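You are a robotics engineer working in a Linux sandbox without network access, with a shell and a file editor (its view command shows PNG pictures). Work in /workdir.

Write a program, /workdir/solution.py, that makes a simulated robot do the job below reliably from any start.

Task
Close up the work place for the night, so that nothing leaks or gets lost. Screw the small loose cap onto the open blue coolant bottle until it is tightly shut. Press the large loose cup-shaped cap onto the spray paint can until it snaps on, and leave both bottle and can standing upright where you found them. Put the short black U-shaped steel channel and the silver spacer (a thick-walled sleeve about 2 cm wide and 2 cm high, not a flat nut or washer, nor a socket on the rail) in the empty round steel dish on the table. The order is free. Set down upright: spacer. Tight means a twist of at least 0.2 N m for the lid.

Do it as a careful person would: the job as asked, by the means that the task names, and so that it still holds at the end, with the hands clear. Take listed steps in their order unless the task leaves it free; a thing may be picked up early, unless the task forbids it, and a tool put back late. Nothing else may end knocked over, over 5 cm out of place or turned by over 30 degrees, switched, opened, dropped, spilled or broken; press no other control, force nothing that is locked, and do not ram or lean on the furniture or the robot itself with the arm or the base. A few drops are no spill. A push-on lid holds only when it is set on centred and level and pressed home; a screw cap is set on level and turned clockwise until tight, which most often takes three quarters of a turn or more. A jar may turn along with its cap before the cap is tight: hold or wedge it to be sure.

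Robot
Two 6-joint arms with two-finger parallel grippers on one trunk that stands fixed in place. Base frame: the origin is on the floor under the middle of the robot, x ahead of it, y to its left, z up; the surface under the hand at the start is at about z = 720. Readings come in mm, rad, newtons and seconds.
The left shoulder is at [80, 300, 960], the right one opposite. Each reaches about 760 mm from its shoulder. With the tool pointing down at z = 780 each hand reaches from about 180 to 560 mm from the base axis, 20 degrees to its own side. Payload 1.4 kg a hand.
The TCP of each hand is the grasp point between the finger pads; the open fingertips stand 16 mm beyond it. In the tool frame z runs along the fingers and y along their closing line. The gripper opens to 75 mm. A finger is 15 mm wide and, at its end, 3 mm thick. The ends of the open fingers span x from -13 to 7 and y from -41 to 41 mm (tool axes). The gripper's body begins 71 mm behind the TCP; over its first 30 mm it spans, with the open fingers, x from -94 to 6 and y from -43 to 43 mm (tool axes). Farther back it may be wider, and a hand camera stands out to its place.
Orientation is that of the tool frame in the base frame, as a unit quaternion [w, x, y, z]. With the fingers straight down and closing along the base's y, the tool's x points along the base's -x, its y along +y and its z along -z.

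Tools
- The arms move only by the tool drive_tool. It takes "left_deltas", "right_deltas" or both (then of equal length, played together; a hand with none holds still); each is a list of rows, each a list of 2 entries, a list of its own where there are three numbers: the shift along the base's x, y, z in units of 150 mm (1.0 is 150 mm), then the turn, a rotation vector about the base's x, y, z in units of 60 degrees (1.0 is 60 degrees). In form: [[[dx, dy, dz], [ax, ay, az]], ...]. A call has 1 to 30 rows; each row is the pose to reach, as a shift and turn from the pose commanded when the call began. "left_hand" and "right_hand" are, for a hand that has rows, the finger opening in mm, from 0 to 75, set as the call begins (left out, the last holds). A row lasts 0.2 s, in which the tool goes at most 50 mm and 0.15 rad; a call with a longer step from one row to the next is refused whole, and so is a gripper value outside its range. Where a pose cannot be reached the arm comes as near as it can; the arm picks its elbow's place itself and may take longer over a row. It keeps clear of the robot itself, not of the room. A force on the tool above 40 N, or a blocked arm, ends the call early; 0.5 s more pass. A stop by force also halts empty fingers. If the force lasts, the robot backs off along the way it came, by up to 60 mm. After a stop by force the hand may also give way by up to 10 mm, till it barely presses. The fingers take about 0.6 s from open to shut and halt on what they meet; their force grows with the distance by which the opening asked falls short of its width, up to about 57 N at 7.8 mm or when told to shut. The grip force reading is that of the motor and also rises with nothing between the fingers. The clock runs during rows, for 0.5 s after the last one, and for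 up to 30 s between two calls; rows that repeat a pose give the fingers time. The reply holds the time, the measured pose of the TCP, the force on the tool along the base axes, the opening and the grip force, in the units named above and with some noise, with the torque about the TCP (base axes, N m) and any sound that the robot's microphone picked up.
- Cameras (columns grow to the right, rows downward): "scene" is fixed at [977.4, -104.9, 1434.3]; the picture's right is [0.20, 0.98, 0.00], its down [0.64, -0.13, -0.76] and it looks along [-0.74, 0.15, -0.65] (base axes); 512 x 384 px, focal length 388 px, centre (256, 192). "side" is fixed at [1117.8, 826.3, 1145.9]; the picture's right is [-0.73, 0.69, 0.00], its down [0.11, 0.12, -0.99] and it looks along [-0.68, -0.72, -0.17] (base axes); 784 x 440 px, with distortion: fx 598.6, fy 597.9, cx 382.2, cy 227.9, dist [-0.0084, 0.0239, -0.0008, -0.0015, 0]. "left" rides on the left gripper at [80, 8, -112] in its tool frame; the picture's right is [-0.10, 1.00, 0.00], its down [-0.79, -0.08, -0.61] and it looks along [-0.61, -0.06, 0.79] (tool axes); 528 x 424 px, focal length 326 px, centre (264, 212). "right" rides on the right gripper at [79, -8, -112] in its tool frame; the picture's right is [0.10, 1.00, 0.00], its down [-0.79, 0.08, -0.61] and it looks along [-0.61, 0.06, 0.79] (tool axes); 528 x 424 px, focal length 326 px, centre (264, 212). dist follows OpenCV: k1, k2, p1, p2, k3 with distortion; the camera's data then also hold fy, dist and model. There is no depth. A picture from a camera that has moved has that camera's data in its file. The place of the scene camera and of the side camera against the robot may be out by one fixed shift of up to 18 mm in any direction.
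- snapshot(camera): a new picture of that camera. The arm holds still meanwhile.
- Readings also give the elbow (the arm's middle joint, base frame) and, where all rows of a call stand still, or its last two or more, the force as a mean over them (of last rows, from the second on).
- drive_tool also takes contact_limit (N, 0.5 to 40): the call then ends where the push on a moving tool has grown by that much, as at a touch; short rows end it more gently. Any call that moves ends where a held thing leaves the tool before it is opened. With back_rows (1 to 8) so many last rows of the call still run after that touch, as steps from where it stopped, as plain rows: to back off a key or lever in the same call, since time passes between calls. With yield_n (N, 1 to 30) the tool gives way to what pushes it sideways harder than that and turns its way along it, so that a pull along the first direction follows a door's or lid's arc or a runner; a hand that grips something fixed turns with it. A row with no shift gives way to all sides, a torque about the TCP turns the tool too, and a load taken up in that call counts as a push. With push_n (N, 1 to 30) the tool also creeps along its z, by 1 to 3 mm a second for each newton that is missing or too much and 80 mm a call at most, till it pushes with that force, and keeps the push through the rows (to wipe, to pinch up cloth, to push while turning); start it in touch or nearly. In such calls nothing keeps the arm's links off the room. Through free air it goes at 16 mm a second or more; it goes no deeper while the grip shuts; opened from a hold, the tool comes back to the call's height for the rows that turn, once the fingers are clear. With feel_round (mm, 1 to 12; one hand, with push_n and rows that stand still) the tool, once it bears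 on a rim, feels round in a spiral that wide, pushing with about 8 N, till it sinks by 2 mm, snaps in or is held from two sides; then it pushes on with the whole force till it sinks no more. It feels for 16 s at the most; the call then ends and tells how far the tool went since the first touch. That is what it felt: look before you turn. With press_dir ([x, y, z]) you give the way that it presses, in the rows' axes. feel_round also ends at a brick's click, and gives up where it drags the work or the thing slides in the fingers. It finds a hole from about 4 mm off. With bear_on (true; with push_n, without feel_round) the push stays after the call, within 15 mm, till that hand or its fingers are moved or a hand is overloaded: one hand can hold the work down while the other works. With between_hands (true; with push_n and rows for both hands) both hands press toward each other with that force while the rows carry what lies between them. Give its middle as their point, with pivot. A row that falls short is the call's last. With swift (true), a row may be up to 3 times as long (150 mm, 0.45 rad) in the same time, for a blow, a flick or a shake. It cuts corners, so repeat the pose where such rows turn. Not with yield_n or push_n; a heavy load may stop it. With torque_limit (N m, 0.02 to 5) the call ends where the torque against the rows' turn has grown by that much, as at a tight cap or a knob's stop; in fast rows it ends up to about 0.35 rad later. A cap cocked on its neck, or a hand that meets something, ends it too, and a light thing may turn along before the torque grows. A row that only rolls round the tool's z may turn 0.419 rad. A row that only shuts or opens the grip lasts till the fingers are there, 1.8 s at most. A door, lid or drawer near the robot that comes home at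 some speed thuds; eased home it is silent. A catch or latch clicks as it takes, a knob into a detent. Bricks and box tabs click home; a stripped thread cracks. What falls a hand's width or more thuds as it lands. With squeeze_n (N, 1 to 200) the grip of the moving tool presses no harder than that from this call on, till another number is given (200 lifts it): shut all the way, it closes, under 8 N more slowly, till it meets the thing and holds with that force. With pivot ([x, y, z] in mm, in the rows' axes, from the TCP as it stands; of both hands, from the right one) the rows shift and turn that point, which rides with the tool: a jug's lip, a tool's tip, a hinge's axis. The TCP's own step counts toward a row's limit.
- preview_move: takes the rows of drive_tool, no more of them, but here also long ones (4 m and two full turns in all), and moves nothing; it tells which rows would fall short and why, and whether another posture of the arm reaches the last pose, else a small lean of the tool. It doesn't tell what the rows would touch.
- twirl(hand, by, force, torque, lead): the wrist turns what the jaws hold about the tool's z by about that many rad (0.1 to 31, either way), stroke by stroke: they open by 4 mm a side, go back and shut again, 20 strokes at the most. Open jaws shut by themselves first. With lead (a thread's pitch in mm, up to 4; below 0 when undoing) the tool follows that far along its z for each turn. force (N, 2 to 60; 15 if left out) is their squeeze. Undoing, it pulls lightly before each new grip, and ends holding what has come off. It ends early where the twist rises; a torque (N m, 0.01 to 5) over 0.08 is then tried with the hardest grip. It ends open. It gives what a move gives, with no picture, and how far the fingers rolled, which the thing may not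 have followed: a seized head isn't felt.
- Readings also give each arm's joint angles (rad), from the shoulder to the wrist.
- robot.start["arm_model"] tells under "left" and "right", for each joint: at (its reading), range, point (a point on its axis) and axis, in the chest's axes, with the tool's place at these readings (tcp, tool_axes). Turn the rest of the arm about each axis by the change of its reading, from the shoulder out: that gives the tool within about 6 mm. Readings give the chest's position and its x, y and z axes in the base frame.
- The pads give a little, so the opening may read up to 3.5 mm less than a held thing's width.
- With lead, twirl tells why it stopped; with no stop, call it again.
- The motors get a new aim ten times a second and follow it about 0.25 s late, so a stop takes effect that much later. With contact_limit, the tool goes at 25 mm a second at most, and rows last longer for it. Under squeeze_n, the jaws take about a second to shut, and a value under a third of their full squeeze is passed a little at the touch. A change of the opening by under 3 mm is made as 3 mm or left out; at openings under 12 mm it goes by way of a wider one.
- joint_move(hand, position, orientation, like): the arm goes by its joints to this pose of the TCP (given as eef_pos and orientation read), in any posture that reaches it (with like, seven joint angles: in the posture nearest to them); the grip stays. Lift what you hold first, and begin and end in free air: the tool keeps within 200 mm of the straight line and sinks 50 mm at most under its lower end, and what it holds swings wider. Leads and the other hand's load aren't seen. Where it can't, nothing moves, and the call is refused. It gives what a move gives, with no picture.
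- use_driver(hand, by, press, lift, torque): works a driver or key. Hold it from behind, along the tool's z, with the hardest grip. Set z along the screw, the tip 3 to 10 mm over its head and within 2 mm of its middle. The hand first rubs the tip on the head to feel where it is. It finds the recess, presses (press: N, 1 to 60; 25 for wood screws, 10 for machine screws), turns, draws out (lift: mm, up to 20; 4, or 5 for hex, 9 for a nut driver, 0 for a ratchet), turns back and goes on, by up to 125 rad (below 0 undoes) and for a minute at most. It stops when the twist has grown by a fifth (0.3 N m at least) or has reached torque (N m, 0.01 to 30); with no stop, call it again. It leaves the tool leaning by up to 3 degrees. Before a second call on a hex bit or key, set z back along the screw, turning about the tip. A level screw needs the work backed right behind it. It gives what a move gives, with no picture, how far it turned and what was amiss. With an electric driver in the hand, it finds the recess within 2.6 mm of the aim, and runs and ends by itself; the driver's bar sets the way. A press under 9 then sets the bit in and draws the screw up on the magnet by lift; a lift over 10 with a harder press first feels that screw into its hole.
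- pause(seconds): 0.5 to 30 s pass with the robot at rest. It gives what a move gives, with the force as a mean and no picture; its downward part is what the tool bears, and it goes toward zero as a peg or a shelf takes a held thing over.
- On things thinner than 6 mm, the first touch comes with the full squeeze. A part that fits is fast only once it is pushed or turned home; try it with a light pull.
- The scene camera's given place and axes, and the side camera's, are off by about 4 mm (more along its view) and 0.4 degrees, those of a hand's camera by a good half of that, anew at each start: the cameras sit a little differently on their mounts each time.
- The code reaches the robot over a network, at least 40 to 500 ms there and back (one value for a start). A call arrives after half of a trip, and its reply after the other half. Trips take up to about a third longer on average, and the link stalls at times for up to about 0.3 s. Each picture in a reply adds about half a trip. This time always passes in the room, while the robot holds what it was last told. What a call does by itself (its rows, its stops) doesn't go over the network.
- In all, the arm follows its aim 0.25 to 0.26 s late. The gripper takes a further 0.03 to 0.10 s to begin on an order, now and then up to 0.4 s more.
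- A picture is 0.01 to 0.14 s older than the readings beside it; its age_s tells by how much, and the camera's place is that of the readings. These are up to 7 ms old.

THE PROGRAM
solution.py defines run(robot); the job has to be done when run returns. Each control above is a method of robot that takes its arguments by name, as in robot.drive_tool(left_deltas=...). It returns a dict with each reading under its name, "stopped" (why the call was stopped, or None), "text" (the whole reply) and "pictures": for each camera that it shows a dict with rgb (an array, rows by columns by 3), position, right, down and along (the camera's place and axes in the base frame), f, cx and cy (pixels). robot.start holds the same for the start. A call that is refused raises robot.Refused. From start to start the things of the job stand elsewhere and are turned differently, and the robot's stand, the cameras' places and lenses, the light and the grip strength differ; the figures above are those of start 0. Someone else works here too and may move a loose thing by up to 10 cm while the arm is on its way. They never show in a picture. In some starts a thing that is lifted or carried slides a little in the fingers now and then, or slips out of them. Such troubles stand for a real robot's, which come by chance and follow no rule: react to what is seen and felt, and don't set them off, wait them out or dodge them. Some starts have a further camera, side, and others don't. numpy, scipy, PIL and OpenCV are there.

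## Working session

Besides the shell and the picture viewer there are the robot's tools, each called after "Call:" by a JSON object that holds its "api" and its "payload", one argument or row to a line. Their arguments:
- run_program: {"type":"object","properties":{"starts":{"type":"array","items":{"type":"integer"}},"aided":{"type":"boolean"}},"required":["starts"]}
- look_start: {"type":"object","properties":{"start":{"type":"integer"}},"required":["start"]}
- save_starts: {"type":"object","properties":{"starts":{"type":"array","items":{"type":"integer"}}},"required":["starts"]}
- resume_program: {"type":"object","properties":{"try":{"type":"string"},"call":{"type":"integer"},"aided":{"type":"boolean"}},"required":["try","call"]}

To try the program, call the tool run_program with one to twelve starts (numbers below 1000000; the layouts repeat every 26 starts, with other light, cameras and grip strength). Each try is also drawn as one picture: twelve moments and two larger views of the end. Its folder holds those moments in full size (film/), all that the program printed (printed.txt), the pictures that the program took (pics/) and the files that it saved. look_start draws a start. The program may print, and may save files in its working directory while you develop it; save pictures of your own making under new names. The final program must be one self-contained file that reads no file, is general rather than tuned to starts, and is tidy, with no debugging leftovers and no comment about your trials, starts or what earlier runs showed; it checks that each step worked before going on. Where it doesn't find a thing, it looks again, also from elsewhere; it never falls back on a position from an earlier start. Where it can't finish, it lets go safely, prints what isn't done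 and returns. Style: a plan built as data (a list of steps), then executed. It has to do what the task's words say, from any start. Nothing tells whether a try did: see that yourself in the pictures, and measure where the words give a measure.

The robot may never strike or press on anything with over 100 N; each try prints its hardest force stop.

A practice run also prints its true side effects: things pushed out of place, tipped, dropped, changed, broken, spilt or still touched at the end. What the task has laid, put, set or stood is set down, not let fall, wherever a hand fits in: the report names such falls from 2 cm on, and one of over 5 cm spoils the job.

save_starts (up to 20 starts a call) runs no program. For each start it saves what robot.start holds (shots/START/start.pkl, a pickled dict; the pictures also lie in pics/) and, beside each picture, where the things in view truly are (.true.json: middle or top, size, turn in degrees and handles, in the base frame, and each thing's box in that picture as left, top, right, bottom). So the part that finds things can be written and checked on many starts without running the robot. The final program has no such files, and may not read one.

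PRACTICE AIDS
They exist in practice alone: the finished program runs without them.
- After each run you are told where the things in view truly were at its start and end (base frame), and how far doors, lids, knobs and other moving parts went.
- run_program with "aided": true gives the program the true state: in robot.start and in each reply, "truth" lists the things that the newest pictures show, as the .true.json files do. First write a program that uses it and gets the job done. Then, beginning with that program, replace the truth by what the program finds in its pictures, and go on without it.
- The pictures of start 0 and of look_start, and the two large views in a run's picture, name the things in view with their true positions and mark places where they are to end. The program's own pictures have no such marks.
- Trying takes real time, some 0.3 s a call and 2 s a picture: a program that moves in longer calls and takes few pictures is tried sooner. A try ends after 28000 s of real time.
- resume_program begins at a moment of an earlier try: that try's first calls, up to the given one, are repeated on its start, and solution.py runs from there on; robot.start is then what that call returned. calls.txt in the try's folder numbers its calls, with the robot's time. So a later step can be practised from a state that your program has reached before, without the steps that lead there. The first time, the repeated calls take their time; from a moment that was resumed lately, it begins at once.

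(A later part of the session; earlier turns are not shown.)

```bash
cd /workdir; cat src/c_vision.py src/d_kin.py src/e_calib.py
```

```text
# ---------------------------------------------------------------- vision

def soft(value, low, high):
    return np.clip((value - low) / (high - low), 0, 1)


class View:
    """One picture: where it was taken from, its edges, its colours and what is hidden in it."""

    def __init__(self, picture):
        self.pose = Pose(picture["position"], np.array([picture[k] for k in ("right", "down", "along")]).T)
        self.f, self.centre = picture["f"], np.array([picture["cx"], picture["cy"]], float)
        rgb = cv2.GaussianBlur(picture["rgb"].astype(np.float32), (0, 0), 0.7)
        grey = rgb[(np.ptp(rgb, axis=2) < 0.25 * rgb.max(2)) & (rgb.mean(2) > np.percentile(rgb.mean(2), 50))]
        self.rgb = rgb / np.median(grey if len(grey) else rgb.reshape(-1, 3), axis=0).clip(1)
        self.open = np.ones(rgb.shape[:2], np.uint8)
        self.fields = {}

    def project(self, points):
        local = self.pose.into(points)
        return local[..., :2] / np.maximum(local[..., 2:], 1.0) * self.f + self.centre

    def cover(self, mask, points, margin=2):
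        if (self.pose.into(points)[:, 2] > 5).all():
            hull = cv2.convexHull(self.project(points).clip(-9000, 9000).astype(np.int32))
            cv2.fillConvexPoly(mask, hull, 0)
            cv2.polylines(mask, [hull], True, 0, 2 * margin + 1)

    @staticmethod
    def read(image, pixels):
        """The picture's values at these places; zero outside it."""
        flat = pixels.astype(np.float32).reshape(-1, pixels.shape[-2], 2) - 0.5
        values = [cv2.remap(image, flat[i:i + 30000], None, cv2.INTER_LINEAR) for i in range(0, len(flat), 30000)]
        return np.concatenate(values).reshape(pixels.shape[:-1] + image.shape[2:])

    def gradients(self, blur):
        """The colours' structure tensor against the local brightness: two parts for direction, one for strength."""
        if blur not in self.fields:
            image = cv2.GaussianBlur(self.rgb, (0, 0), blur) if blur else self.rgb
            light = cv2.GaussianBlur(self.rgb.mean(2), (0, 0), 6)[..., None] + 0.15
            gx, gy = (cv2.Scharr(image, -1, *order, scale=(1 + blur) / 32) / light for order in ((1, 0), (0, 1)))
            self.fields[blur] = np.dstack([part.mean(2) for part in (gx * gx - gy * gy, 2 * gx * gy, gx * gx + gy * gy)])
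        return self.fields[blur]

    def edges(self, blur):
        """How clearly an edge runs at each pixel and which way, whatever its contrast."""
        if ("edges", blur) not in self.fields:
            tensor = cv2.GaussianBlur(self.gradients(blur), (0, 0), 0.6 + 0.5 * blur)
            self.fields["edges", blur] = tensor[..., :2] / (tensor[..., 2:] + 0.016 ** 2)
        return self.fields["edges", blur]

    def colour(self, name):
        if name not in self.fields:
            r, g, b = cv2.split(self.rgb)
            top = self.rgb.max(2) + 0.05
            grey = 1 - soft(np.ptp(self.rgb, axis=2) / top, 0.18, 0.33)
            self.fields.update(
                red=soft((r - g) / top, 0.2, 0.4) * (1 - soft((g - b) / (r - g).clip(0.02), 0.15, 0.35)),
                blue=soft((b - r) / top, 0.15, 0.35) * soft((b - g) / top, 0.05, 0.2),
                dark=1 - soft(top, 0.5, 0.8),
                grey=grey * soft(top, 0.2, 0.35),
                plain=grey * soft(top, 0.3, 0.45) * (1 - soft(np.sqrt(self.gradients(0)[..., 2]), 0.025, 0.06)))
        return self.fields[name]

    def trace(self, shape, pose, count):
        """The shape's visible edges: points in the room, their pixels, normals and weights."""
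        points, along, weight = shape.outline(pose.into(self.pose.p), count)
        pixels = self.project(pose.out(points))
        tangent = self.project(pose.out(points + 0.2 * along)) - pixels
        normal = tangent[:, ::-1] * [1, -1] / (norm(tangent)[:, None] + 1e-9)
        return pose.out(points), pixels, normal, weight

    def size(self, shape, pose):
        """About how many pixels the shape is across."""
        return np.sqrt(2 * shape.radius * max(shape.height, shape.radius)) * self.f / norm(pose.p - self.pose.p)

    def score(self, shape, pose, shifts, mask, blur, count=48):
        """How well the shape, shifted by each of these, fits edges and colours; and how much of it shows."""
        points, _, normal, weight = self.trace(shape, pose, count)
        pixels = self.project(points + shifts[:, None])
        double = np.c_[normal[:, 0] ** 2 - normal[:, 1] ** 2, 2 * normal[:, 0] * normal[:, 1]]
        shown = self.read(mask, pixels) * (weight / weight.sum())
        match = ((self.read(self.edges(blur), pixels) * double).sum(2) * shown).sum(1)
        shown = shown.sum(1)
        pixels = self.project(pose.out(shape.spots) + shifts[:, None])
        seen = self.read(mask, pixels)
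        hue = ((self.read(self.colour(shape.colour), pixels) * seen).sum(1) + 0.1) / (seen.sum(1) + 0.2)
        return match / np.maximum(shown, 0.3) * soft(hue, 0, shape.share), shown

    def search(self, shape, centre, reach, mask, heights=(0,), yaws=None, count=4):
        """The likeliest poses of the standing shape within reach of the centre."""
        if yaws is None:
            yaws = np.arange(0, shape.period, 12) if shape.period else [0]
        cells = int(np.ceil(reach / 45))
        width = 2 * reach / cells
        found = []
        for cell in itertools.product((np.arange(cells) + 0.5) * width - reach, repeat=2):
            middle = Pose(centre + np.r_[cell, 0])
            pixel, size = self.project(middle.out(UP * shape.height / 2)), self.size(shape, middle)
            spare = (width + shape.radius) * self.f / norm(middle.p - self.pose.p)
            if norm(np.array(cell)) > reach + width / 2 or (abs(pixel - self.centre) > self.centre + spare).any():
                continue
            blur = 0 if size < 30 else 1 if size < 60 else 2 if size < 110 else 4
            steps = int(np.ceil(width / ((2 + blur) * norm(middle.p - self.pose.p) / self.f)))
            line = ((np.arange(steps) + 0.5) / steps - 0.5) * width
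            shifts = box(line, line, heights)
            hue = self.read(self.colour(shape.colour), self.project(middle.out(shape.spots) + shifts[:, None]))
            shifts = shifts[hue.max(1) > 0.3]
            for yaw in yaws if len(shifts) else []:
                pose = Pose(middle.p, rot_z(yaw))
                match, shown = self.score(shape, pose, shifts, mask, blur)
                match *= np.sqrt(shown)
                found += [(match[i], pose.shifted(shifts[i])) for i in np.argsort(-match)[:20]]
        best = []
        for match, pose in sorted(found, key=lambda entry: -entry[0]):
            if len(best) < count and match > 0.15 and all(
                    norm(self.project(pose.p) - self.project(other.p)) > 0.12 * self.size(shape, pose) + 2
                    or abs(wrap(pose.yaw - other.yaw, 180)) > 30 for other in best):
                best.append(pose)
        return best

    def offsets(self, pixels, normal, span):
        """How far along each normal the nearest clear edge lies, and how clear it is."""
        steps = np.arange(-span - 1, span + 1.1, 0.5)
        tensor = self.read(self.gradients(0), pixels[:, None] + steps[:, None] * normal[:, None])
        nx, ny = normal[:, :1], normal[:, 1:]
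        aligned = tensor[..., 0] * (nx * nx - ny * ny) + tensor[..., 1] * 2 * nx * ny
        strength = np.sqrt(aligned.clip(0))
        before, here, after = strength[:, :-2], strength[:, 1:-1], strength[:, 2:]
        merit = (here >= before) * (here > after) * np.sqrt(here) * np.exp(-0.5 * (steps[1:-1] / span) ** 2)
        pick = np.arange(len(pixels)), merit.argmax(1)
        vertex = 0.25 * (after[pick] - before[pick]) / (2 * here[pick] - before[pick] - after[pick] + 1e-9)
        clear = here[pick] ** 2 / (tensor[:, 1:-1, 2][pick] + 0.012 ** 2) * (merit[pick] > 0)
        return steps[1:-1][pick[1]] + vertex.clip(-0.5, 0.5), clear

    def fit(self, shape, start, mask, spread, span=None):
        """Move the shape onto the picture's edges. Spread is how far it may shift (3) and turn (3)."""
        pose, state, spread = start, np.zeros(6), np.maximum(spread, 1e-3)
        size = self.size(shape, pose)
        span = span or 2 + size / 25
        for span in np.geomspace(span, 1.5, 5).repeat(2):
            points, pixels, normal, weight = self.trace(shape, pose, int(np.clip(3 * size, 50, 260)))
            offset, clear = self.offsets(pixels, normal, span)
            weight = weight * self.read(mask, pixels[None])[0]
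            moves = [np.tile(axis, (len(points), 1)) for axis in np.eye(3)]
            moves += [np.cross(axis * DEG, points - pose.out(UP * shape.height / 2)) for axis in np.eye(3)]
            slope = np.array([((self.project(points + 0.1 * m) - pixels) * normal).sum(1) * 10 for m in moves]).T
            step = np.zeros(6)
            for _ in range(3):
                trust = weight * clear / (1 + ((offset - slope @ step) / (0.4 * span)) ** 2) ** 2
                trust *= 30 / len(points) / 0.5 ** 2
                information = slope.T @ (slope * trust[:, None])
                step = np.linalg.solve(information + np.diag(spread ** -2.0),
                                       slope.T @ (trust * offset) - state / spread ** 2)
            state += step
            pose = start.turned(rot(state[3:]), start.out(UP * shape.height / 2)).shifted(state[:3])
        support = (weight * clear * np.exp(-0.5 * (offset / (0.8 + size / 200)) ** 2)).sum() / max(weight.sum(), 1)
        match, shown = self.score(shape, pose, np.zeros((1, 3)), mask, 0 if size < 60 else 1, 120)
        return Sighting(pose, np.sqrt(support * max(match[0], 0)), shown[0], information)


class Sighting:
    """A thing as one picture shows it."""

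    def __init__(self, pose, quality, shown, information):
        self.pose, self.quality, self.shown = pose, quality, shown
        self.information = information    # about the shift and the turn of its middle

    @property
    def merit(self):
        return self.quality * min(self.shown / 0.8, 1) ** 0.4


# ---------------------------------------------------------------- arm geometry

DOWN = np.diag([-1.0, 1.0, -1.0])
WRIST_TO_TCP = np.array([44.0, 0.0, 166.3])
UPPER_ARM, FOREARM, FOREARM_BEND = 264.0, np.hypot(245, 60), np.arctan2(60, 245) / DEG
JOINT_LOW = np.array([-140, -85, 6, -85, -84, -114])
JOINT_HIGH = np.array([140, 115, 170, 83, 84, 114])
JOINT_STIFFNESS = np.array([80, 80, 80, 10, 10, 10])     # N m / rad
JOINT_PLAY = np.array([0.4, 1.1, -1.0, 0.7, 0.5, 0.45])  # how far friction lets each joint stop short


def aim(heading, tilt, lean=0):
    """The tool's orientation: pointing down, then tilted outward along the heading and leant to its side."""
    return rot_z(heading) @ rot_x(lean) @ rot_y(-tilt) @ DOWN


def arm_base(hand):
    return np.array([60.0, 300.0 * SIDE[hand], 960.0])


def skeleton(hand, q):
    """Shoulder, elbow, the two wrist joints, and the tool's pose at these joint angles."""
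    swing = Pose(arm_base(hand), rot_z(q[0]))
    pitch = rot_y(q[1] + q[2] + q[3] - 180)
    shoulder = np.array([20.0, 0, 0])
    elbow = shoulder + rot_y(q[1]) @ UP * UPPER_ARM
    knuckle = elbow + rot_y(q[1] + q[2] - FOREARM_BEND) @ UP * FOREARM
    joints = swing.out(np.array([shoulder, elbow, knuckle, knuckle - 74 * pitch @ UP]))
    R = swing.R @ pitch @ rot_x(q[4]) @ rot_z(q[5]) @ DOWN
    return joints, Pose(joints[3] + R @ WRIST_TO_TCP, R)


def forward(hand, q):
    return skeleton(hand, q)[1]


def inverse(hand, pose):
    """The joint angles for this pose; out of reach, those of the stretched arm."""
    wrist = pose.p - pose.R @ WRIST_TO_TCP - arm_base(hand)
    swing = bearing(wrist)
    M = rot_z(-swing) @ pose.R @ DOWN
    pitch = np.arctan2(M[0, 2], M[2, 2])
    x, z = norm(wrist[:2]) - 20 + 74 * np.sin(pitch), wrist[2] + 74 * np.cos(pitch)
    span = np.clip(np.hypot(x, z), 60, UPPER_ARM + FOREARM - 0.01)
    lift = np.arctan2(x, z) - np.arccos((UPPER_ARM ** 2 + span ** 2 - FOREARM ** 2) / (2 * UPPER_ARM * span))
    bend = np.arccos((span ** 2 - UPPER_ARM ** 2 - FOREARM ** 2) / (2 * UPPER_ARM * FOREARM)) + FOREARM_BEND * DEG
    return np.array([swing * DEG, lift, bend, pitch + np.pi - lift - bend,
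                     -np.arcsin(np.clip(M[1, 2], -1, 1)), np.arctan2(M[1, 0], M[1, 1])]) / DEG


def joint_room(q):
    """Degrees left to the nearest joint limit or to the stretched arm."""
    return min((q - JOINT_LOW).min(), (JOINT_HIGH - q).min(), (q[2] - FOREARM_BEND - 18) / 2)


def as_it_is(hand, read, error):
    """The tool's true pose for a read one; the error is a turn in the wrist's axes and a shift."""
    q = inverse(hand, read)
    wrist = rot_z(q[0]) @ rot_y(q[1] + q[2] + q[3] - 180)
    return Pose(read.p + error[3:], rot(wrist @ error[:3]) @ read.R)


def as_it_reads(hand, true, error):
    read = true
    for _ in range(2):
        guess = as_it_is(hand, read, error)
        read = Pose(true.p - error[3:], read.R @ guess.R.T @ true.R)
    return read


# ---------------------------------------------------------------- calibration

def fingertip_shift(view, tool, width):
    """Where the fingertips show against where they should, in the tool's axes; None if they do not show well."""
    tips = Shape(fingers(width)[:2], "dark", box((2,), (-width / 2 - 4, width / 2 + 4), (0, 6)), inner=0)
    mask = np.zeros_like(view.open)
    for pixel in view.project(tool.out(box((3,), (-width / 2, width / 2), (16,)))):
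        cv2.circle(mask, tuple(pixel.astype(int).tolist()), 30, 1, -1)
    line = np.arange(-7, 7.1, 1.0)
    shifts = box(line, line, (0,)) @ view.pose.R.T
    start = tool.shifted(shifts[view.score(tips, tool, shifts, np.ones_like(mask), 1, 120)[0].argmax()])
    seen = view.fit(tips, start, mask, [4, 4, 4, 0, 0, 0], span=4)
    return tool.into(seen.pose.p) if seen.quality > 0.6 else None


def adjust(shots, places):
    """Find the cameras' errors and the things' places that best explain all sightings together.

    A shot is a camera's name, the tool's read pose (for the fixed camera, its own), the camera's pose on it,
    the camera pose at which its sightings were fitted, and those sightings.
    """
    cameras, names = sorted({shot[0] for shot in shots}), sorted(places)
    spread = [[0.4] * 3 + [11] * 3 if camera == "scene" else [4] * 3 + [4] * 3 for camera in cameras]
    spread += [[0.01] * 6 if shot[0] == "scene" else [0.4] * 3 + [2] * 3 for shot in shots]
    spread = np.ravel(spread)
    scales = []
    for shot in shots:
        for name, seen in shot[4].items():
            ray = seen.pose.p - shot[3].p
            doubt = np.linalg.inv(seen.information + 1e-4 * np.eye(6))[:5, :5] + np.diag([0.7] * 3 + [1.5] * 2)
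            doubt[:3, :3] += np.outer(ray, ray) * 0.015 ** 2
            scales.append(np.linalg.cholesky(np.linalg.inv(doubt)).T)

    def misfit(x):
        errors, spots = x[:len(spread)].reshape(-1, 6), x[len(spread):].reshape(-1, 2)
        rows, scale = [x[:len(spread)] / spread], iter(scales)
        for own, (camera, read, mount, used, sightings) in zip(errors[len(cameras):], shots):
            error = errors[cameras.index(camera)] + own
            true = Pose(read.p + error[3:], rot(error[:3]) @ read.R) if camera == "scene" else \
                as_it_is(camera, read, error)
            warp = used @ (true @ mount).inverse()
            for name, seen in sightings.items():
                half = UP * SHAPES[name].height / 2
                shift = warp.out(np.r_[spots[names.index(name)], TABLE] + half) - seen.pose.out(half)
                lean = (warp.R - seen.pose.R)[:2, 2] / DEG
                row = next(scale) @ np.r_[shift, -lean[1], lean[0]]
                rows.append(row * np.sqrt(np.log1p(row @ row / 16) * 16 / (row @ row + 1e-9)))
        return np.concatenate(rows)

    start = np.r_[np.zeros(len(spread)), np.ravel([places[name].p[:2] for name in names])]
    x = least_squares(misfit, start, x_scale=np.r_[spread, np.full(2 * len(names), 5.0)], max_nfev=25, ftol=1e-4).x
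    spots = x[len(spread):].reshape(-1, 2)
    return (dict(zip(cameras, x[:len(spread)].reshape(-1, 6))),
            {name: Pose(np.r_[spot, TABLE], places[name].R) for name, spot in zip(names, spots)})
```

```bash
cd /workdir; cat src/f_arm.py src/g_room.py
```

```text
# ---------------------------------------------------------------- one arm

PINCH = np.array([-3.0, 0.0, 5.0])      # the middle of the pads, in the tool frame
OPEN = 75.0
DITHER = (0.8, 0.8, -0.8, -0.8)
FADE = (1.1, 1.1, -1, -1, 0.8, 0.8, -0.65, -0.65, 0.5, 0.5, -0.35, -0.35, 0.2, 0)


def tool_at(point, heading, tilt, lean=0):
    """The tool's pose that has the middle of the pads at this point."""
    R = aim(heading, tilt, lean)
    return Pose(point - R @ PINCH, R)


@functools.lru_cache(maxsize=None)
def hand_balls(width):
    """Balls (x, y, z, radius) that cover the gripper and its camera, in the tool frame."""
    balls = [(x, side * (width / 2 + y), z, r) for side in (1, -1) for x, y, z, r in (
        (3, 2, 13, 4), (2, 4, 0, 5), (-10, 4, 0, 5), (0, 7, -16, 8), (-24, 7, -16, 8), (-3, 11, -36, 11),
        (-25, 11, -36, 11), (-44, 11, -36, 11), (-7, 16, -60, 15), (-36, 16, -60, 15), (-66, 16, -60, 15))]
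    balls += [(x, y, -86, 19) for x in (-10, -44, -78) for y in (-40, 0, 40)]
    balls += [(-44, 0, -125, 38), (10, 0, -122, 14), (45, 0, -122, 14), (86, -10, -120, 22), (86, 10, -120, 22)]
    return np.array(balls, float)


def arm_balls(hand, q, width, load=None):
    """Balls that cover the whole arm and what it holds, in the base frame."""
    (shoulder, elbow, knuckle, wrist), tool = skeleton(hand, q)
    motor = wrist + rot_z(q[0]) @ rot_y(q[1] + q[2] + q[3] - 180) @ [55, 0, 0]
    links = [knuckle + (elbow - knuckle) * k for k in (0.2, 0.4, 0.6, 0.8, 1.0)] + [(shoulder + elbow) / 2]
    local = hand_balls(round(width))
    if load:
        points = SHAPES[load.name].points[::5]
        local = np.vstack([local, np.c_[load.pose.out(points), np.ones(len(points))]])
    return np.vstack([np.c_[tool.out(local[:, :3]), local[:, 3]],
                      np.c_[[wrist, motor, knuckle] + links, [42, 42, 46] + [42] * 6]])


class Load:
    """A held thing and its pose in the tool frame."""

    def __init__(self, name, pose):
        self.name, self.pose = name, pose


class Arm:
    """Drives one arm. Poses are true ones; the arm's calibrated error is taken off here."""

    def __init__(self, robot, hand):
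        self.robot, self.hand = robot, hand
        self.reading = robot.start
        self.command = self.read
        self.error = np.zeros(6)
        self.given_mount = self.mount = None
        self.load = None
        self.heard = ""

    def value(self, name):
        return np.array(self.reading[f"{self.hand}_{name}"], float)

    @property
    def read(self):
        return Pose(self.value("eef_pos"), Rotation.from_quat(np.roll(self.value("orientation"), -1)).as_matrix())

    @property
    def pose(self):
        return as_it_is(self.hand, self.read, self.error)

    @property
    def goal(self):
        return as_it_is(self.hand, self.command, self.error)

    @property
    def width(self):
        return float(self.value("width"))

    def joints(self, pose):
        return inverse(self.hand, as_it_reads(self.hand, pose, self.error))

    def reaches(self, pose):
        return joint_room(self.joints(pose)) > 1

    def heading_to(self, point):
        return bearing(point - arm_base(self.hand))

    def send(self, angles, may_stop=False, **options):
        """Pass through these joint angles, a row each, with rows in between where a step is too long."""
        poses, last = [], self.command
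        for pose in (forward(self.hand, q) for q in angles):
            count = int(max(norm(pose.p - last.p) / 46, norm(rot_vector(pose.R @ last.R.T)) / 8)) + 1
            poses += [last.toward(pose, (k + 1) / count) for k in range(count)]
            last = pose
        for first in range(0, len(poses), 30):
            part = poses[first:first + 30]
            rows = [[((pose.p - self.command.p) / 150).tolist(), (rot_vector(pose.R @ self.command.R.T) / 60).tolist()]
                    for pose in part]
            self.reading = self.robot.drive_tool(**{f"{self.hand}_deltas": rows}, **options)
            self.heard += " ".join(line for line in self.reading["text"].splitlines() if "heard" in line)
            self.command = self.read if self.reading["stopped"] else part[-1]
            if self.reading["stopped"]:
                if may_stop:
                    return
                raise Trouble(f"the {self.hand} arm {self.reading['stopped']}")

    def steps_to(self, goal, step):
        start = self.goal
        count = int(max(norm(goal.p - start.p) / step, norm(rot_vector(goal.R @ start.R.T)) / 5)) + 1
        return [self.joints(start.toward(goal, (k + 1) / count)) for k in range(count)]

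    def line(self, goal, step=20, **options):
        self.send(self.steps_to(goal, step), **options)

    def swing(self, q):
        """Go to these joint angles, easing in and out."""
        start = inverse(self.hand, self.command)
        way = norm(forward(self.hand, q).p - self.command.p)
        count = int(max(abs(q - start).max() / 4, way / 26)) + 2
        self.send([start + (q - start) * (1 - np.cos(np.pi * (k + 1) / count)) / 2 for k in range(count)])

    def settle(self, goal, shake=1.0, free=True):
        """Go to the goal while rocking the joints through their friction, so that the tool ends on it."""
        steps = self.steps_to(goal, 7)
        rocks = [DITHER[k % 4] for k in range(len(steps))] + list(FADE)
        self.send([q + shake * rock * JOINT_PLAY for q, rock in zip(steps + steps[-1:] * len(FADE), rocks)])
        if free:
            self.command = self.read

    def place_exactly(self, goal, shake=1.0):
        for _ in range(3):
            self.settle(goal, shake)
            if norm(self.pose.p - goal.p) < 1.5:
                return

    def press(self, pose, force):
        """Push down with this force at this pose, bending each joint by just its share of the load."""
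        q = self.joints(pose)
        drops = [forward(self.hand, q).p[2] - forward(self.hand, q + 0.01 * axis).p[2] for axis in np.eye(6)]
        torque = force * np.array(drops) / 1000 / (0.01 * DEG)
        target, start = q + torque / JOINT_STIFFNESS / DEG, inverse(self.hand, self.command)
        self.send([start + (target - start) * k for k in (0.33, 0.67, 1, 1)])

    def stay(self, **options):
        self.send([inverse(self.hand, self.command)], **options)

    def shut(self, squeeze):
        self.stay(**{f"{self.hand}_hand": 0, "squeeze_n": squeeze})
        self.stay()

    def open(self, width=OPEN):
        self.stay(**{f"{self.hand}_hand": min(width, OPEN)})
        self.load = None

    def balls(self):
        return arm_balls(self.hand, inverse(self.hand, self.pose), self.width, self.load)


# ---------------------------------------------------------------- the room: what is where, and ways through it

MARGIN = 25.0
LOOKOUTS = ((0, 220, 1020, 12), (-35, 280, 1020, 12), (-12, 380, 1020, 18))    # inward swing, reach, height, tilt
WORK_AREA = np.array([480.0, 0.0, TABLE]), 520
SURE = 0.55


def lookout(hand, swing, reach, height, tilt):
    heading = SIDE[hand] * swing
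    return Pose(np.r_[arm_base(hand)[:2], height] + rot_z(heading) @ [reach, 0, 0], aim(heading, tilt))


def standing(pose, height=TABLE):
    return Pose(np.r_[pose.p[:2], height], rot_z(pose.yaw))


def within_reach(point):
    return point[0] > 240 and min(norm((point - arm_base(hand))[:2]) for hand in SIDE) < 720


class Room:
    """Knows where the things and the arms are, looks for things, and finds free ways for the arms."""

    def __init__(self, robot):
        self.robot = robot
        self.arms = {hand: Arm(robot, hand) for hand in SIDE}
        self.places = {}
        self.scene_error = np.zeros(6)

    def other(self, arm):
        return self.arms["right" if arm.hand == "left" else "left"]

    # ---- pictures

    def take(self, camera):
        view = View(self.robot.snapshot(camera=camera)["pictures"][camera])
        view.camera, view.given = camera, view.pose
        if camera in SIDE:
            arm = self.arms[camera]
            view.width = arm.width
            if arm.mount is None:
                arm.given_mount = arm.mount = arm.read.inverse() @ view.given
        self.correct(view)
        return view

    def correct(self, view):
        """Set the view's pose by the calibration and mask the gripper in it."""
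        if view.camera == "scene":
            view.read, view.mount = view.given, Pose(np.zeros(3))
            view.pose = Pose(view.given.p + self.scene_error[3:], rot(self.scene_error[:3]) @ view.given.R)
            return
        arm = self.arms[view.camera]
        view.read, view.mount = view.given @ arm.given_mount.inverse(), arm.mount
        view.tool = as_it_is(arm.hand, view.read, arm.error)
        view.pose = view.tool @ arm.mount
        view.open[:] = 1
        for body in fingers(view.width) + [GRIPPER_BODY]:
            view.cover(view.open, view.tool.out(body))

    def mask(self, view, name, point):
        """What the view shows of the surroundings of this point: not what tall things, loads or arms hide."""
        mask, far = view.open.copy(), norm((point - view.pose.p)[:2])
        fronts = [(other, self.places[other]) for other in ("bottle", "can") if other in self.places
                  and norm((self.places[other].p - view.pose.p)[:2]) < far - 20]
        for arm in self.arms.values():
            if arm.load:
                fronts.append((arm.load.name, (view.tool if view.camera == arm.hand else arm.pose) @ arm.load.pose))
        for other, pose in fronts:
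            for solid in SHAPES[other].solids if other != name else []:
                view.cover(mask, pose.out(solid.points))
        return mask

    def sight(self, view, name, guess, reach, spread=(3, 0), count=3, **options):
        """The best sightings of the thing around a guess; spread is how far its height and lean may be off."""
        shape, mask = SHAPES[name], self.mask(view, name, guess.p)
        spread = [25, 25, spread[0], spread[1], spread[1], 15 if shape.period else 0]
        found = [view.fit(shape, pose, mask, spread) for pose in view.search(shape, guess.p, reach, mask, count=count, **options)]
        return sorted(found, key=lambda seen: -seen.merit)

    def find(self, name, views):
        """Search the whole work area; the place that the views agree on best, or None."""
        centre, reach = WORK_AREA
        others = [pose.p for other, pose in self.places.items() if other not in (name, "dish")]
        best, top = None, 0
        for view in views:
            for seen in self.sight(view, name, Pose(centre), reach, count=6):
                if seen.merit < 0.45 or not within_reach(seen.pose.p) or any(
                        norm((seen.pose.p - other)[:2]) < 25 for other in others):
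                    continue
                votes = [seen] + [self.recheck(other, name, seen.pose) for other in views if other is not view]
                weights = np.array([soft(vote.shown, 0.3, 0.9) for vote in votes])
                agreement = (weights @ [vote.quality for vote in votes] + 0.1) / (weights.sum() + 0.25)
                if agreement > max(top, 0.5):
                    best, top = standing(seen.pose), agreement
        return best

    def recheck(self, view, name, pose):
        """What this view shows at a place that another view suggests."""
        found = self.sight(view, name, pose, 14, count=1, yaws=[pose.yaw])
        shown = view.score(SHAPES[name], pose, np.zeros((1, 3)), self.mask(view, name, pose.p), 0)[1][0]
        return found[0] if found else Sighting(pose, 0.0, shown, None)

    def tour(self):
        """Pictures from every lookout of both hands and, with the arms drawn back, from the fixed camera."""
        views = []
        for arm in self.arms.values():
            for spot in LOOKOUTS[::-1]:
                self.travel(arm, lookout(arm.hand, *spot))
                views.append(self.take(arm.hand))
        return [self.take("scene")] + views

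    def survey(self):
        """Calibrate cameras and arms on the things themselves, and find them all."""
        views = self.tour()
        for arm in self.arms.values():
            shifts = [fingertip_shift(view, view.tool, view.width) for view in views if view.camera == arm.hand]
            arm.mount = arm.mount.shifted(-np.median([s for s in shifts if s is not None] or [np.zeros(3)], axis=0))
        for view in views:
            self.correct(view)
        self.places = {}
        for name in ("bottle", "can", "dish", "cap", "cup", "channel"):
            pose = self.find(name, views[:1])
            if pose:
                self.places[name] = pose
        for rough in (True, False):
            shots = []
            for view in views:
                wide = dict(reach=85, heights=(-25, 0, 25)) if rough and view.camera in SIDE else dict(reach=22, count=1)
                found = {name: self.sight(view, name, pose, spread=(30, 4), yaws=[pose.yaw], **wide)[:1]
                         for name, pose in self.places.items()}
                shots.append((view.camera, view.read, view.mount, view.pose,
                              {name: s[0] for name, s in found.items() if s and s[0].quality > SURE and s[0].shown > 0.6}))
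            errors, self.places = adjust(shots, self.places)
            self.scene_error = errors["scene"]
            for arm in self.arms.values():
                arm.error = errors[arm.hand]
            for view in views:
                self.correct(view)
            for name in SHAPES if rough else []:
                pose = self.find(name, views)
                self.places.pop(name, None)
                if pose:
                    self.places[name] = pose

    def refind(self, name):
        """Find a thing that is not where it was, going round the lookouts."""
        self.places.pop(name, None)
        for _ in range(2):
            pose = self.find(name, self.tour())
            if pose:
                self.places[name] = pose
                return
        raise Trouble(f"the {name} is nowhere to be seen")

    def where(self, name):
        if name not in self.places:
            self.refind(name)
        return self.places[name]

    def look(self, arm, name, reach=25, shown=0.45):
        """Measure a thing's place with the hand's camera; False if it is not near where it was."""
        view, guess = self.take(arm.hand), self.places[name]
        for reach in (reach, 125):
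            found = self.sight(view, name, guess, reach, count=3 if reach < 100 else 6)
            if found and found[0].quality > SURE and found[0].shown > shown:
                self.places[name] = found[0].pose
                return True
            shown = 0.7
        return False

    def look_at_load(self, arm):
        """Measure how the load sits in the fingers."""
        view, load = self.take(arm.hand), arm.load
        shape, mask = SHAPES[load.name], view.open
        start, line = view.tool @ load.pose, np.arange(-12, 12.1, 1.5)
        shifts = box(line, (0,), line) @ view.tool.R.T
        start = start.shifted(shifts[view.score(shape, start, shifts, mask, 2)[0].argmax()])
        seen = view.fit(shape, start, mask, [5, 5, 5, 3, 3, 3 if shape.period else 0])
        if seen.quality > 0.45:
            load.pose = view.tool.inverse() @ seen.pose
        return view

    # ---- free ways

    def clearance(self, arm, pose, width=OPEN, load=None, ignore=(), places=None, other=None):
        """How far the arm at this pose stays from the things, the table and the other arm."""
        q = inverse(arm.hand, pose) if isinstance(pose, Pose) else pose
        balls = arm_balls(arm.hand, q, width, load)
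        other = self.other(arm).balls() if other is None else other
        gaps = [norm(balls[:, None, :3] - other[:, :3]) - balls[:, 3:] - other[:, 3] - 10]
        if "table" not in ignore:
            gaps.append(balls[:, 2] - balls[:, 3] - TABLE - 10)
        gaps.append((balls[:, 2] - balls[:, 3] - TABLE - 25)[balls[:, 3] > 18])
        for name, place in (places or self.places).items():
            if name in ignore or load and name == load.name:
                continue
            local = place.into(balls[:, :3])
            if name == "dish" and "inside" in ignore:
                wall = np.array([norm(local[:, :2]) - 54, local[:, 2]]).T
                slope = np.array([19.0, 42.0])
                gaps.append(norm(wall - np.outer(np.clip(wall @ slope / (slope @ slope), 0, 1), slope)) - balls[:, 3])
            else:
                gaps.append(SHAPES[name].distance(local) - balls[:, 3])
        return min(gap.min() for gap in gaps)

    def route(self, arm, goal):
        """Joint angles to pass on the shortest free way to the goal."""
        start, width, other = arm.goal, arm.width, self.other(arm).balls()
        poses = [start, goal, lookout(arm.hand, *LOOKOUTS[0])]
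        for end, rise, back in itertools.product((start, goal), (0, 45, 110, 190, 270), (0, 70, 150)):
            inward = (arm_base(arm.hand) - end.p) * [1, 1, 0]
            poses.append(end.shifted(rise * UP + back * inward / norm(inward)))
            poses.append(tool_at(poses[-1].p, arm.heading_to(end.p), 20))
        poses[2:] = [pose for pose in poses[2:] if pose.p[2] < 1120 and arm.reaches(pose)]
        nodes = [inverse(arm.hand, pose) for pose in poses]
        gap = functools.partial(self.clearance, arm, width=width, load=arm.load, other=other)
        ends = [(start.p, gap(nodes[0])), (goal.p, gap(nodes[1]))]

        def length(i, j):
            return norm(poses[i].p - poses[j].p) + 1.5 * abs(nodes[i] - nodes[j]).max()

        def free(i, j):
            for part in np.linspace(0, 1, int(length(i, j) / 22) + 3)[1:]:
                q = nodes[i] + (nodes[j] - nodes[i]) * part
                tip = forward(arm.hand, q).p
                if gap(q) < min(MARGIN, *[room - 3 + 0.15 * norm(tip - end) for end, room in ends]):
                    return False
            return True

        queue, reached = [(0, 0, (0,))], set()
        while queue:
            _, cost, way = heapq.heappop(queue)
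            if way[-1] in reached or len(way) > 1 and not free(*way[-2:]):
                continue
            if way[-1] == 1:
                return [arm.joints(poses[i]) for i in way[1:]]
            reached.add(way[-1])
            for j in set(range(len(nodes))) - reached:
                total = cost + length(way[-1], j) + 40
                heapq.heappush(queue, (total + length(j, 1), total, way + (j,)))
        raise Trouble(f"the {arm.hand} arm has no free way")

    def travel(self, arm, goal):
        for q in self.route(arm, goal):
            arm.swing(q)

    def park(self, arm):
        self.travel(arm, lookout(arm.hand, *LOOKOUTS[0]))
```

```bash
cd /workdir; cat src/h_plan.py
```

```text
# ---------------------------------------------------------------- choosing poses

Grip = collections.namedtuple("Grip", "height width openings leans squeeze")
GRIPS = {"channel": Grip(19, 48, (72, 62), (0, -11, 11, -19, 19), 30),
         "spacer": Grip(17, 20, (50, 36), (0, -11, 11, -19, 19), 25),
         "cap": Grip(17, 40, (68, 56), (0,), 30),
         "cup": Grip(38, 66, (75,), (0,), 40),
         "bottle": Grip(216, 34, (64,), (0,), 30)}
Grasp = collections.namedtuple("Grasp", "arm heading tilt lean opening")
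TILTS = (10, 15, 20, 25, 30, 35, 40)
DISH_FLOOR = 3.0
CAN_SEAT = 148.0        # the height of the cup's rim when it is on
NECK_TOP = 223.0        # the height of the cap's rim when it rests on the neck,
NECK_SEAT = 208.0       # and when it has sunk onto the thread
STROKE = 90.0


def tilt_for(load):
    """The tool's tilt at which the load is upright."""
    return np.arctan2(-load.pose.R[0, 2], -load.pose.R[2, 2]) / DEG


def holding(load, foot, heading):
    """The tool's pose that has the load upright with its foot at this point."""
    R = aim(heading, tilt_for(load))
    return Pose(foot - R @ load.pose.p, R)


def load_for(name, tilt):
    """How a thing sits in the fingers when it is taken squarely at this tilt."""
    return Load(name, tool_at(UP * GRIPS[name].height, 0, tilt).inverse() @ Pose(np.zeros(3), rot_z(90)))


def grasp_pose(name, place, grasp):
    height = GRIPS[name].height + grasp.opening / 2 * abs(np.sin(grasp.lean * DEG)) * 0.8
    return tool_at(place.out(UP * height), grasp.heading, grasp.tilt, grasp.lean)


def cheapest(options, cost):
    """Of the options, each an effort and a choice, the one with the least effort plus cost, with that sum."""
    best = np.inf, None
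    for effort, choice in sorted(options, key=lambda option: option[0]):
        if effort >= best[0]:
            break
        best = min(best, (effort + cost(choice), choice), key=lambda option: option[0])
    return best


def needed(option, what):
    if option[0] == np.inf:
        raise Trouble(f"there is no way to {what}")
    return option[1]


class Planner:
    """Chooses poses that are within reach and clear of things. Each method gives a cost and its choice."""

    def __init__(self, room):
        self.room = room
        self.left, self.right = room.arms["left"], room.arms["right"]

    def cost(self, arm, poses, want=25, need=4, **options):
        """How awkward these poses are for the arm: infinite if one is out of reach or too close to something."""
        room = min(joint_room(arm.joints(pose)) for pose in poses)
        if room < 1:
            return np.inf
        gap = min(self.room.clearance(arm, pose, **options) for pose in poses)
        return 2 * max(8 - room, 0) + 1.5 * max(want - gap, 0) if gap > need else np.inf

    def grasp(self, name, arms, onward, places=None):
        """How to take a thing from above; onward is the cost of going on with it, by arm and tilt."""
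        place, grip, onward = (places or self.room.places)[name], GRIPS[name], functools.cache(onward)
        options = []
        for arm, tilt, lean, opening in itertools.product(arms, TILTS, grip.leans, grip.openings):
            radial = arm.heading_to(place.p)
            if name == "channel":
                turns = [(wrap(place.yaw + square + skew - radial), abs(skew)) for square in (90, -90)
                         for skew in ((-14, 0, 14) if opening > 70 else (0,))]
            else:
                turns = [(turn, 0) for turn in range(-105, 106, 15)]
            effort = abs(tilt - 20) / 2 + 1.7 * abs(lean) + 0.7 * (grip.openings[0] - opening)
            options += [(effort + abs(turn) / 8 + skew, Grasp(arm, radial + turn, tilt, lean, opening))
                        for turn, skew in turns]

        def cost(grasp):
            pose = grasp_pose(name, place, grasp)
            here = self.cost(grasp.arm, [pose, pose.shifted(55 * UP)], width=grasp.opening,
                             ignore=(name, "table"), places=places)
            return here if here == np.inf else here + onward(grasp.arm, grasp.tilt)

        return cheapest(options, cost)

    def dish_spot(self, arm, load):
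        """Where to set the load into the dish: the offset from its middle, and the heading."""
        dish = self.room.where("dish")
        radial = arm.heading_to(dish.p)
        options = [(abs(turn) / 15 + (1 + np.cos(direction * DEG)) * (load.name == "spacer"),
                    (rot_z(radial + direction) @ [distance, 0, 0] + UP * DISH_FLOOR, radial + turn))
                   for direction in range(0, 360, 45) for distance in (17, 27) for turn in (0, -25, 25, -55, 55)]

        def cost(choice):
            pose = holding(load, dish.p + choice[0], choice[1])
            return self.cost(arm, [pose, pose.shifted(60 * UP)], want=14, need=1, load=load,
                             width=GRIPS[load.name].width + 12, ignore=("table", "inside"))

        return cheapest(options, cost)

    def over_can(self, arm, load):
        """The heading at which to hold the cup on the can."""
        can = self.room.where("can")

        def cost(heading):
            pose = holding(load, can.out(UP * CAN_SEAT), heading)
            return self.cost(arm, [pose, pose.shifted(70 * UP)], ignore=("can", "cup"))

        return cheapest([(abs(turn) / 5, arm.heading_to(can.p) + turn) for turn in range(-60, 61, 20)], cost)

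    def hold(self, bottle, load):
        """How the right hand holds the bottle by its narrow side while the left turns the cap: pose and way in."""
        places = dict(self.room.places, bottle=bottle)
        heading = self.right.heading_to(bottle.p)
        heading += wrap(bottle.yaw - heading, 180)
        inward = rot_z(heading) @ [1, 0, 0]
        options = [(abs(tilt - 70) / 4, (tool_at(bottle.p + UP * height - 30 * inward, heading, tilt), inward))
                   for tilt, height in ((70, 110), (80, 125), (60, 95), (88, 135), (50, 80))]

        def cost(choice):
            here = self.cost(self.right, [choice[0], choice[0].shifted(-75 * inward)], need=10,
                             ignore=("bottle", "cap"), places=places)
            return here if here == np.inf else here + self.stroke(bottle, load, choice[0])[0]

        return cheapest(options, cost)

    def stroke(self, bottle, load, hold):
        """The heading at which the left hand begins each turn of the cap."""
        other = arm_balls("right", inverse("right", hold), 57)

        def cost(heading):
            poses = [holding(load, bottle.out(UP * NECK_SEAT), heading - k * STROKE) for k in (0, 0.5, 1)]
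            return self.cost(self.left, poses + [poses[0].shifted(60 * UP)], want=15, need=-5, width=56,
                             ignore=("bottle", "cap"), other=other)

        radial = self.left.heading_to(bottle.p)
        return cheapest([(abs(turn - STROKE / 2) / 8, radial + turn) for turn in range(-15, 76, 15)], cost)

    def cap_grasp(self, bottle):
        return self.grasp("cap", [self.left], lambda arm, tilt: self.hold(bottle, load_for("cap", tilt))[0],
                          dict(self.room.places, bottle=bottle))

    def carry(self, start, end):
        """How the left hand takes the bottle by its top to bring it from one pose to another."""
        turn = wrap(end.yaw - start.yaw)
        heading = self.left.heading_to((start.p + end.p) / 2) - turn / 2
        options = [(abs(tilt - 20) / 2 + abs(lead) / 8, Grasp(self.left, heading + lead, tilt, 0, GRIPS["bottle"].openings[0]))
                   for tilt in (15, 20, 25, 35) for lead in (-30, 0, 30)]

        def cost(grasp):
            poses = [grasp_pose("bottle", start.toward(end, k), grasp._replace(heading=grasp.heading + k * turn))
                     for k in (0, 0.5, 1)]
            return self.cost(self.left, poses + [poses[0].shifted(55 * UP)], ignore=("bottle", "cap"))

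        return cheapest(options, cost)

    def working_spot(self):
        """Where the bottle should stand to be capped: where it is, if both arms can work there."""
        bottle, _ = self.room.where("bottle"), self.room.where("cap")
        safe_x = min(bottle.p[0], min(pose.p[0] for pose in self.room.places.values()) + 40)
        options = [(0, bottle)]
        for dx, dy, skew in itertools.product((0, -40, -80, 40), (0, -35, -70, -110, -160), (0, -20, 20)):
            point = bottle.p + [dx, dy, 0]
            turn = wrap(self.right.heading_to(point) + skew - bottle.yaw, 180)
            if point[0] >= safe_x:
                options.append((35 + np.hypot(dx, dy) / 6 + abs(turn) / 8 + abs(skew) / 4,
                                Pose(point, rot_z(bottle.yaw + turn))))

        def cost(spot):
            moving = 0 if spot is bottle else self.way_cost(bottle, spot) + self.carry(bottle, spot)[0]
            if moving == np.inf or min(self.hold(spot, load_for("cap", tilt))[0] for tilt in (20, 35)) == np.inf:
                return np.inf
            return moving + self.cap_grasp(spot)[0]

        return cheapest(options, cost)

    def way_cost(self, start, end):
        """The cost of the bottle's passing close to other things between two poses."""
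        foot = loft((10, 58, 28, 17), (45, 58, 28, 17))
        gap = min(SHAPES[name].distance(place.into(start.toward(end, k).out(foot))).min()
                  for name, place in self.room.places.items() if name != "bottle" for k in (0.25, 0.5, 0.75, 1))
        return 2 * max(25 - gap, 0) if gap > 8 else np.inf
```

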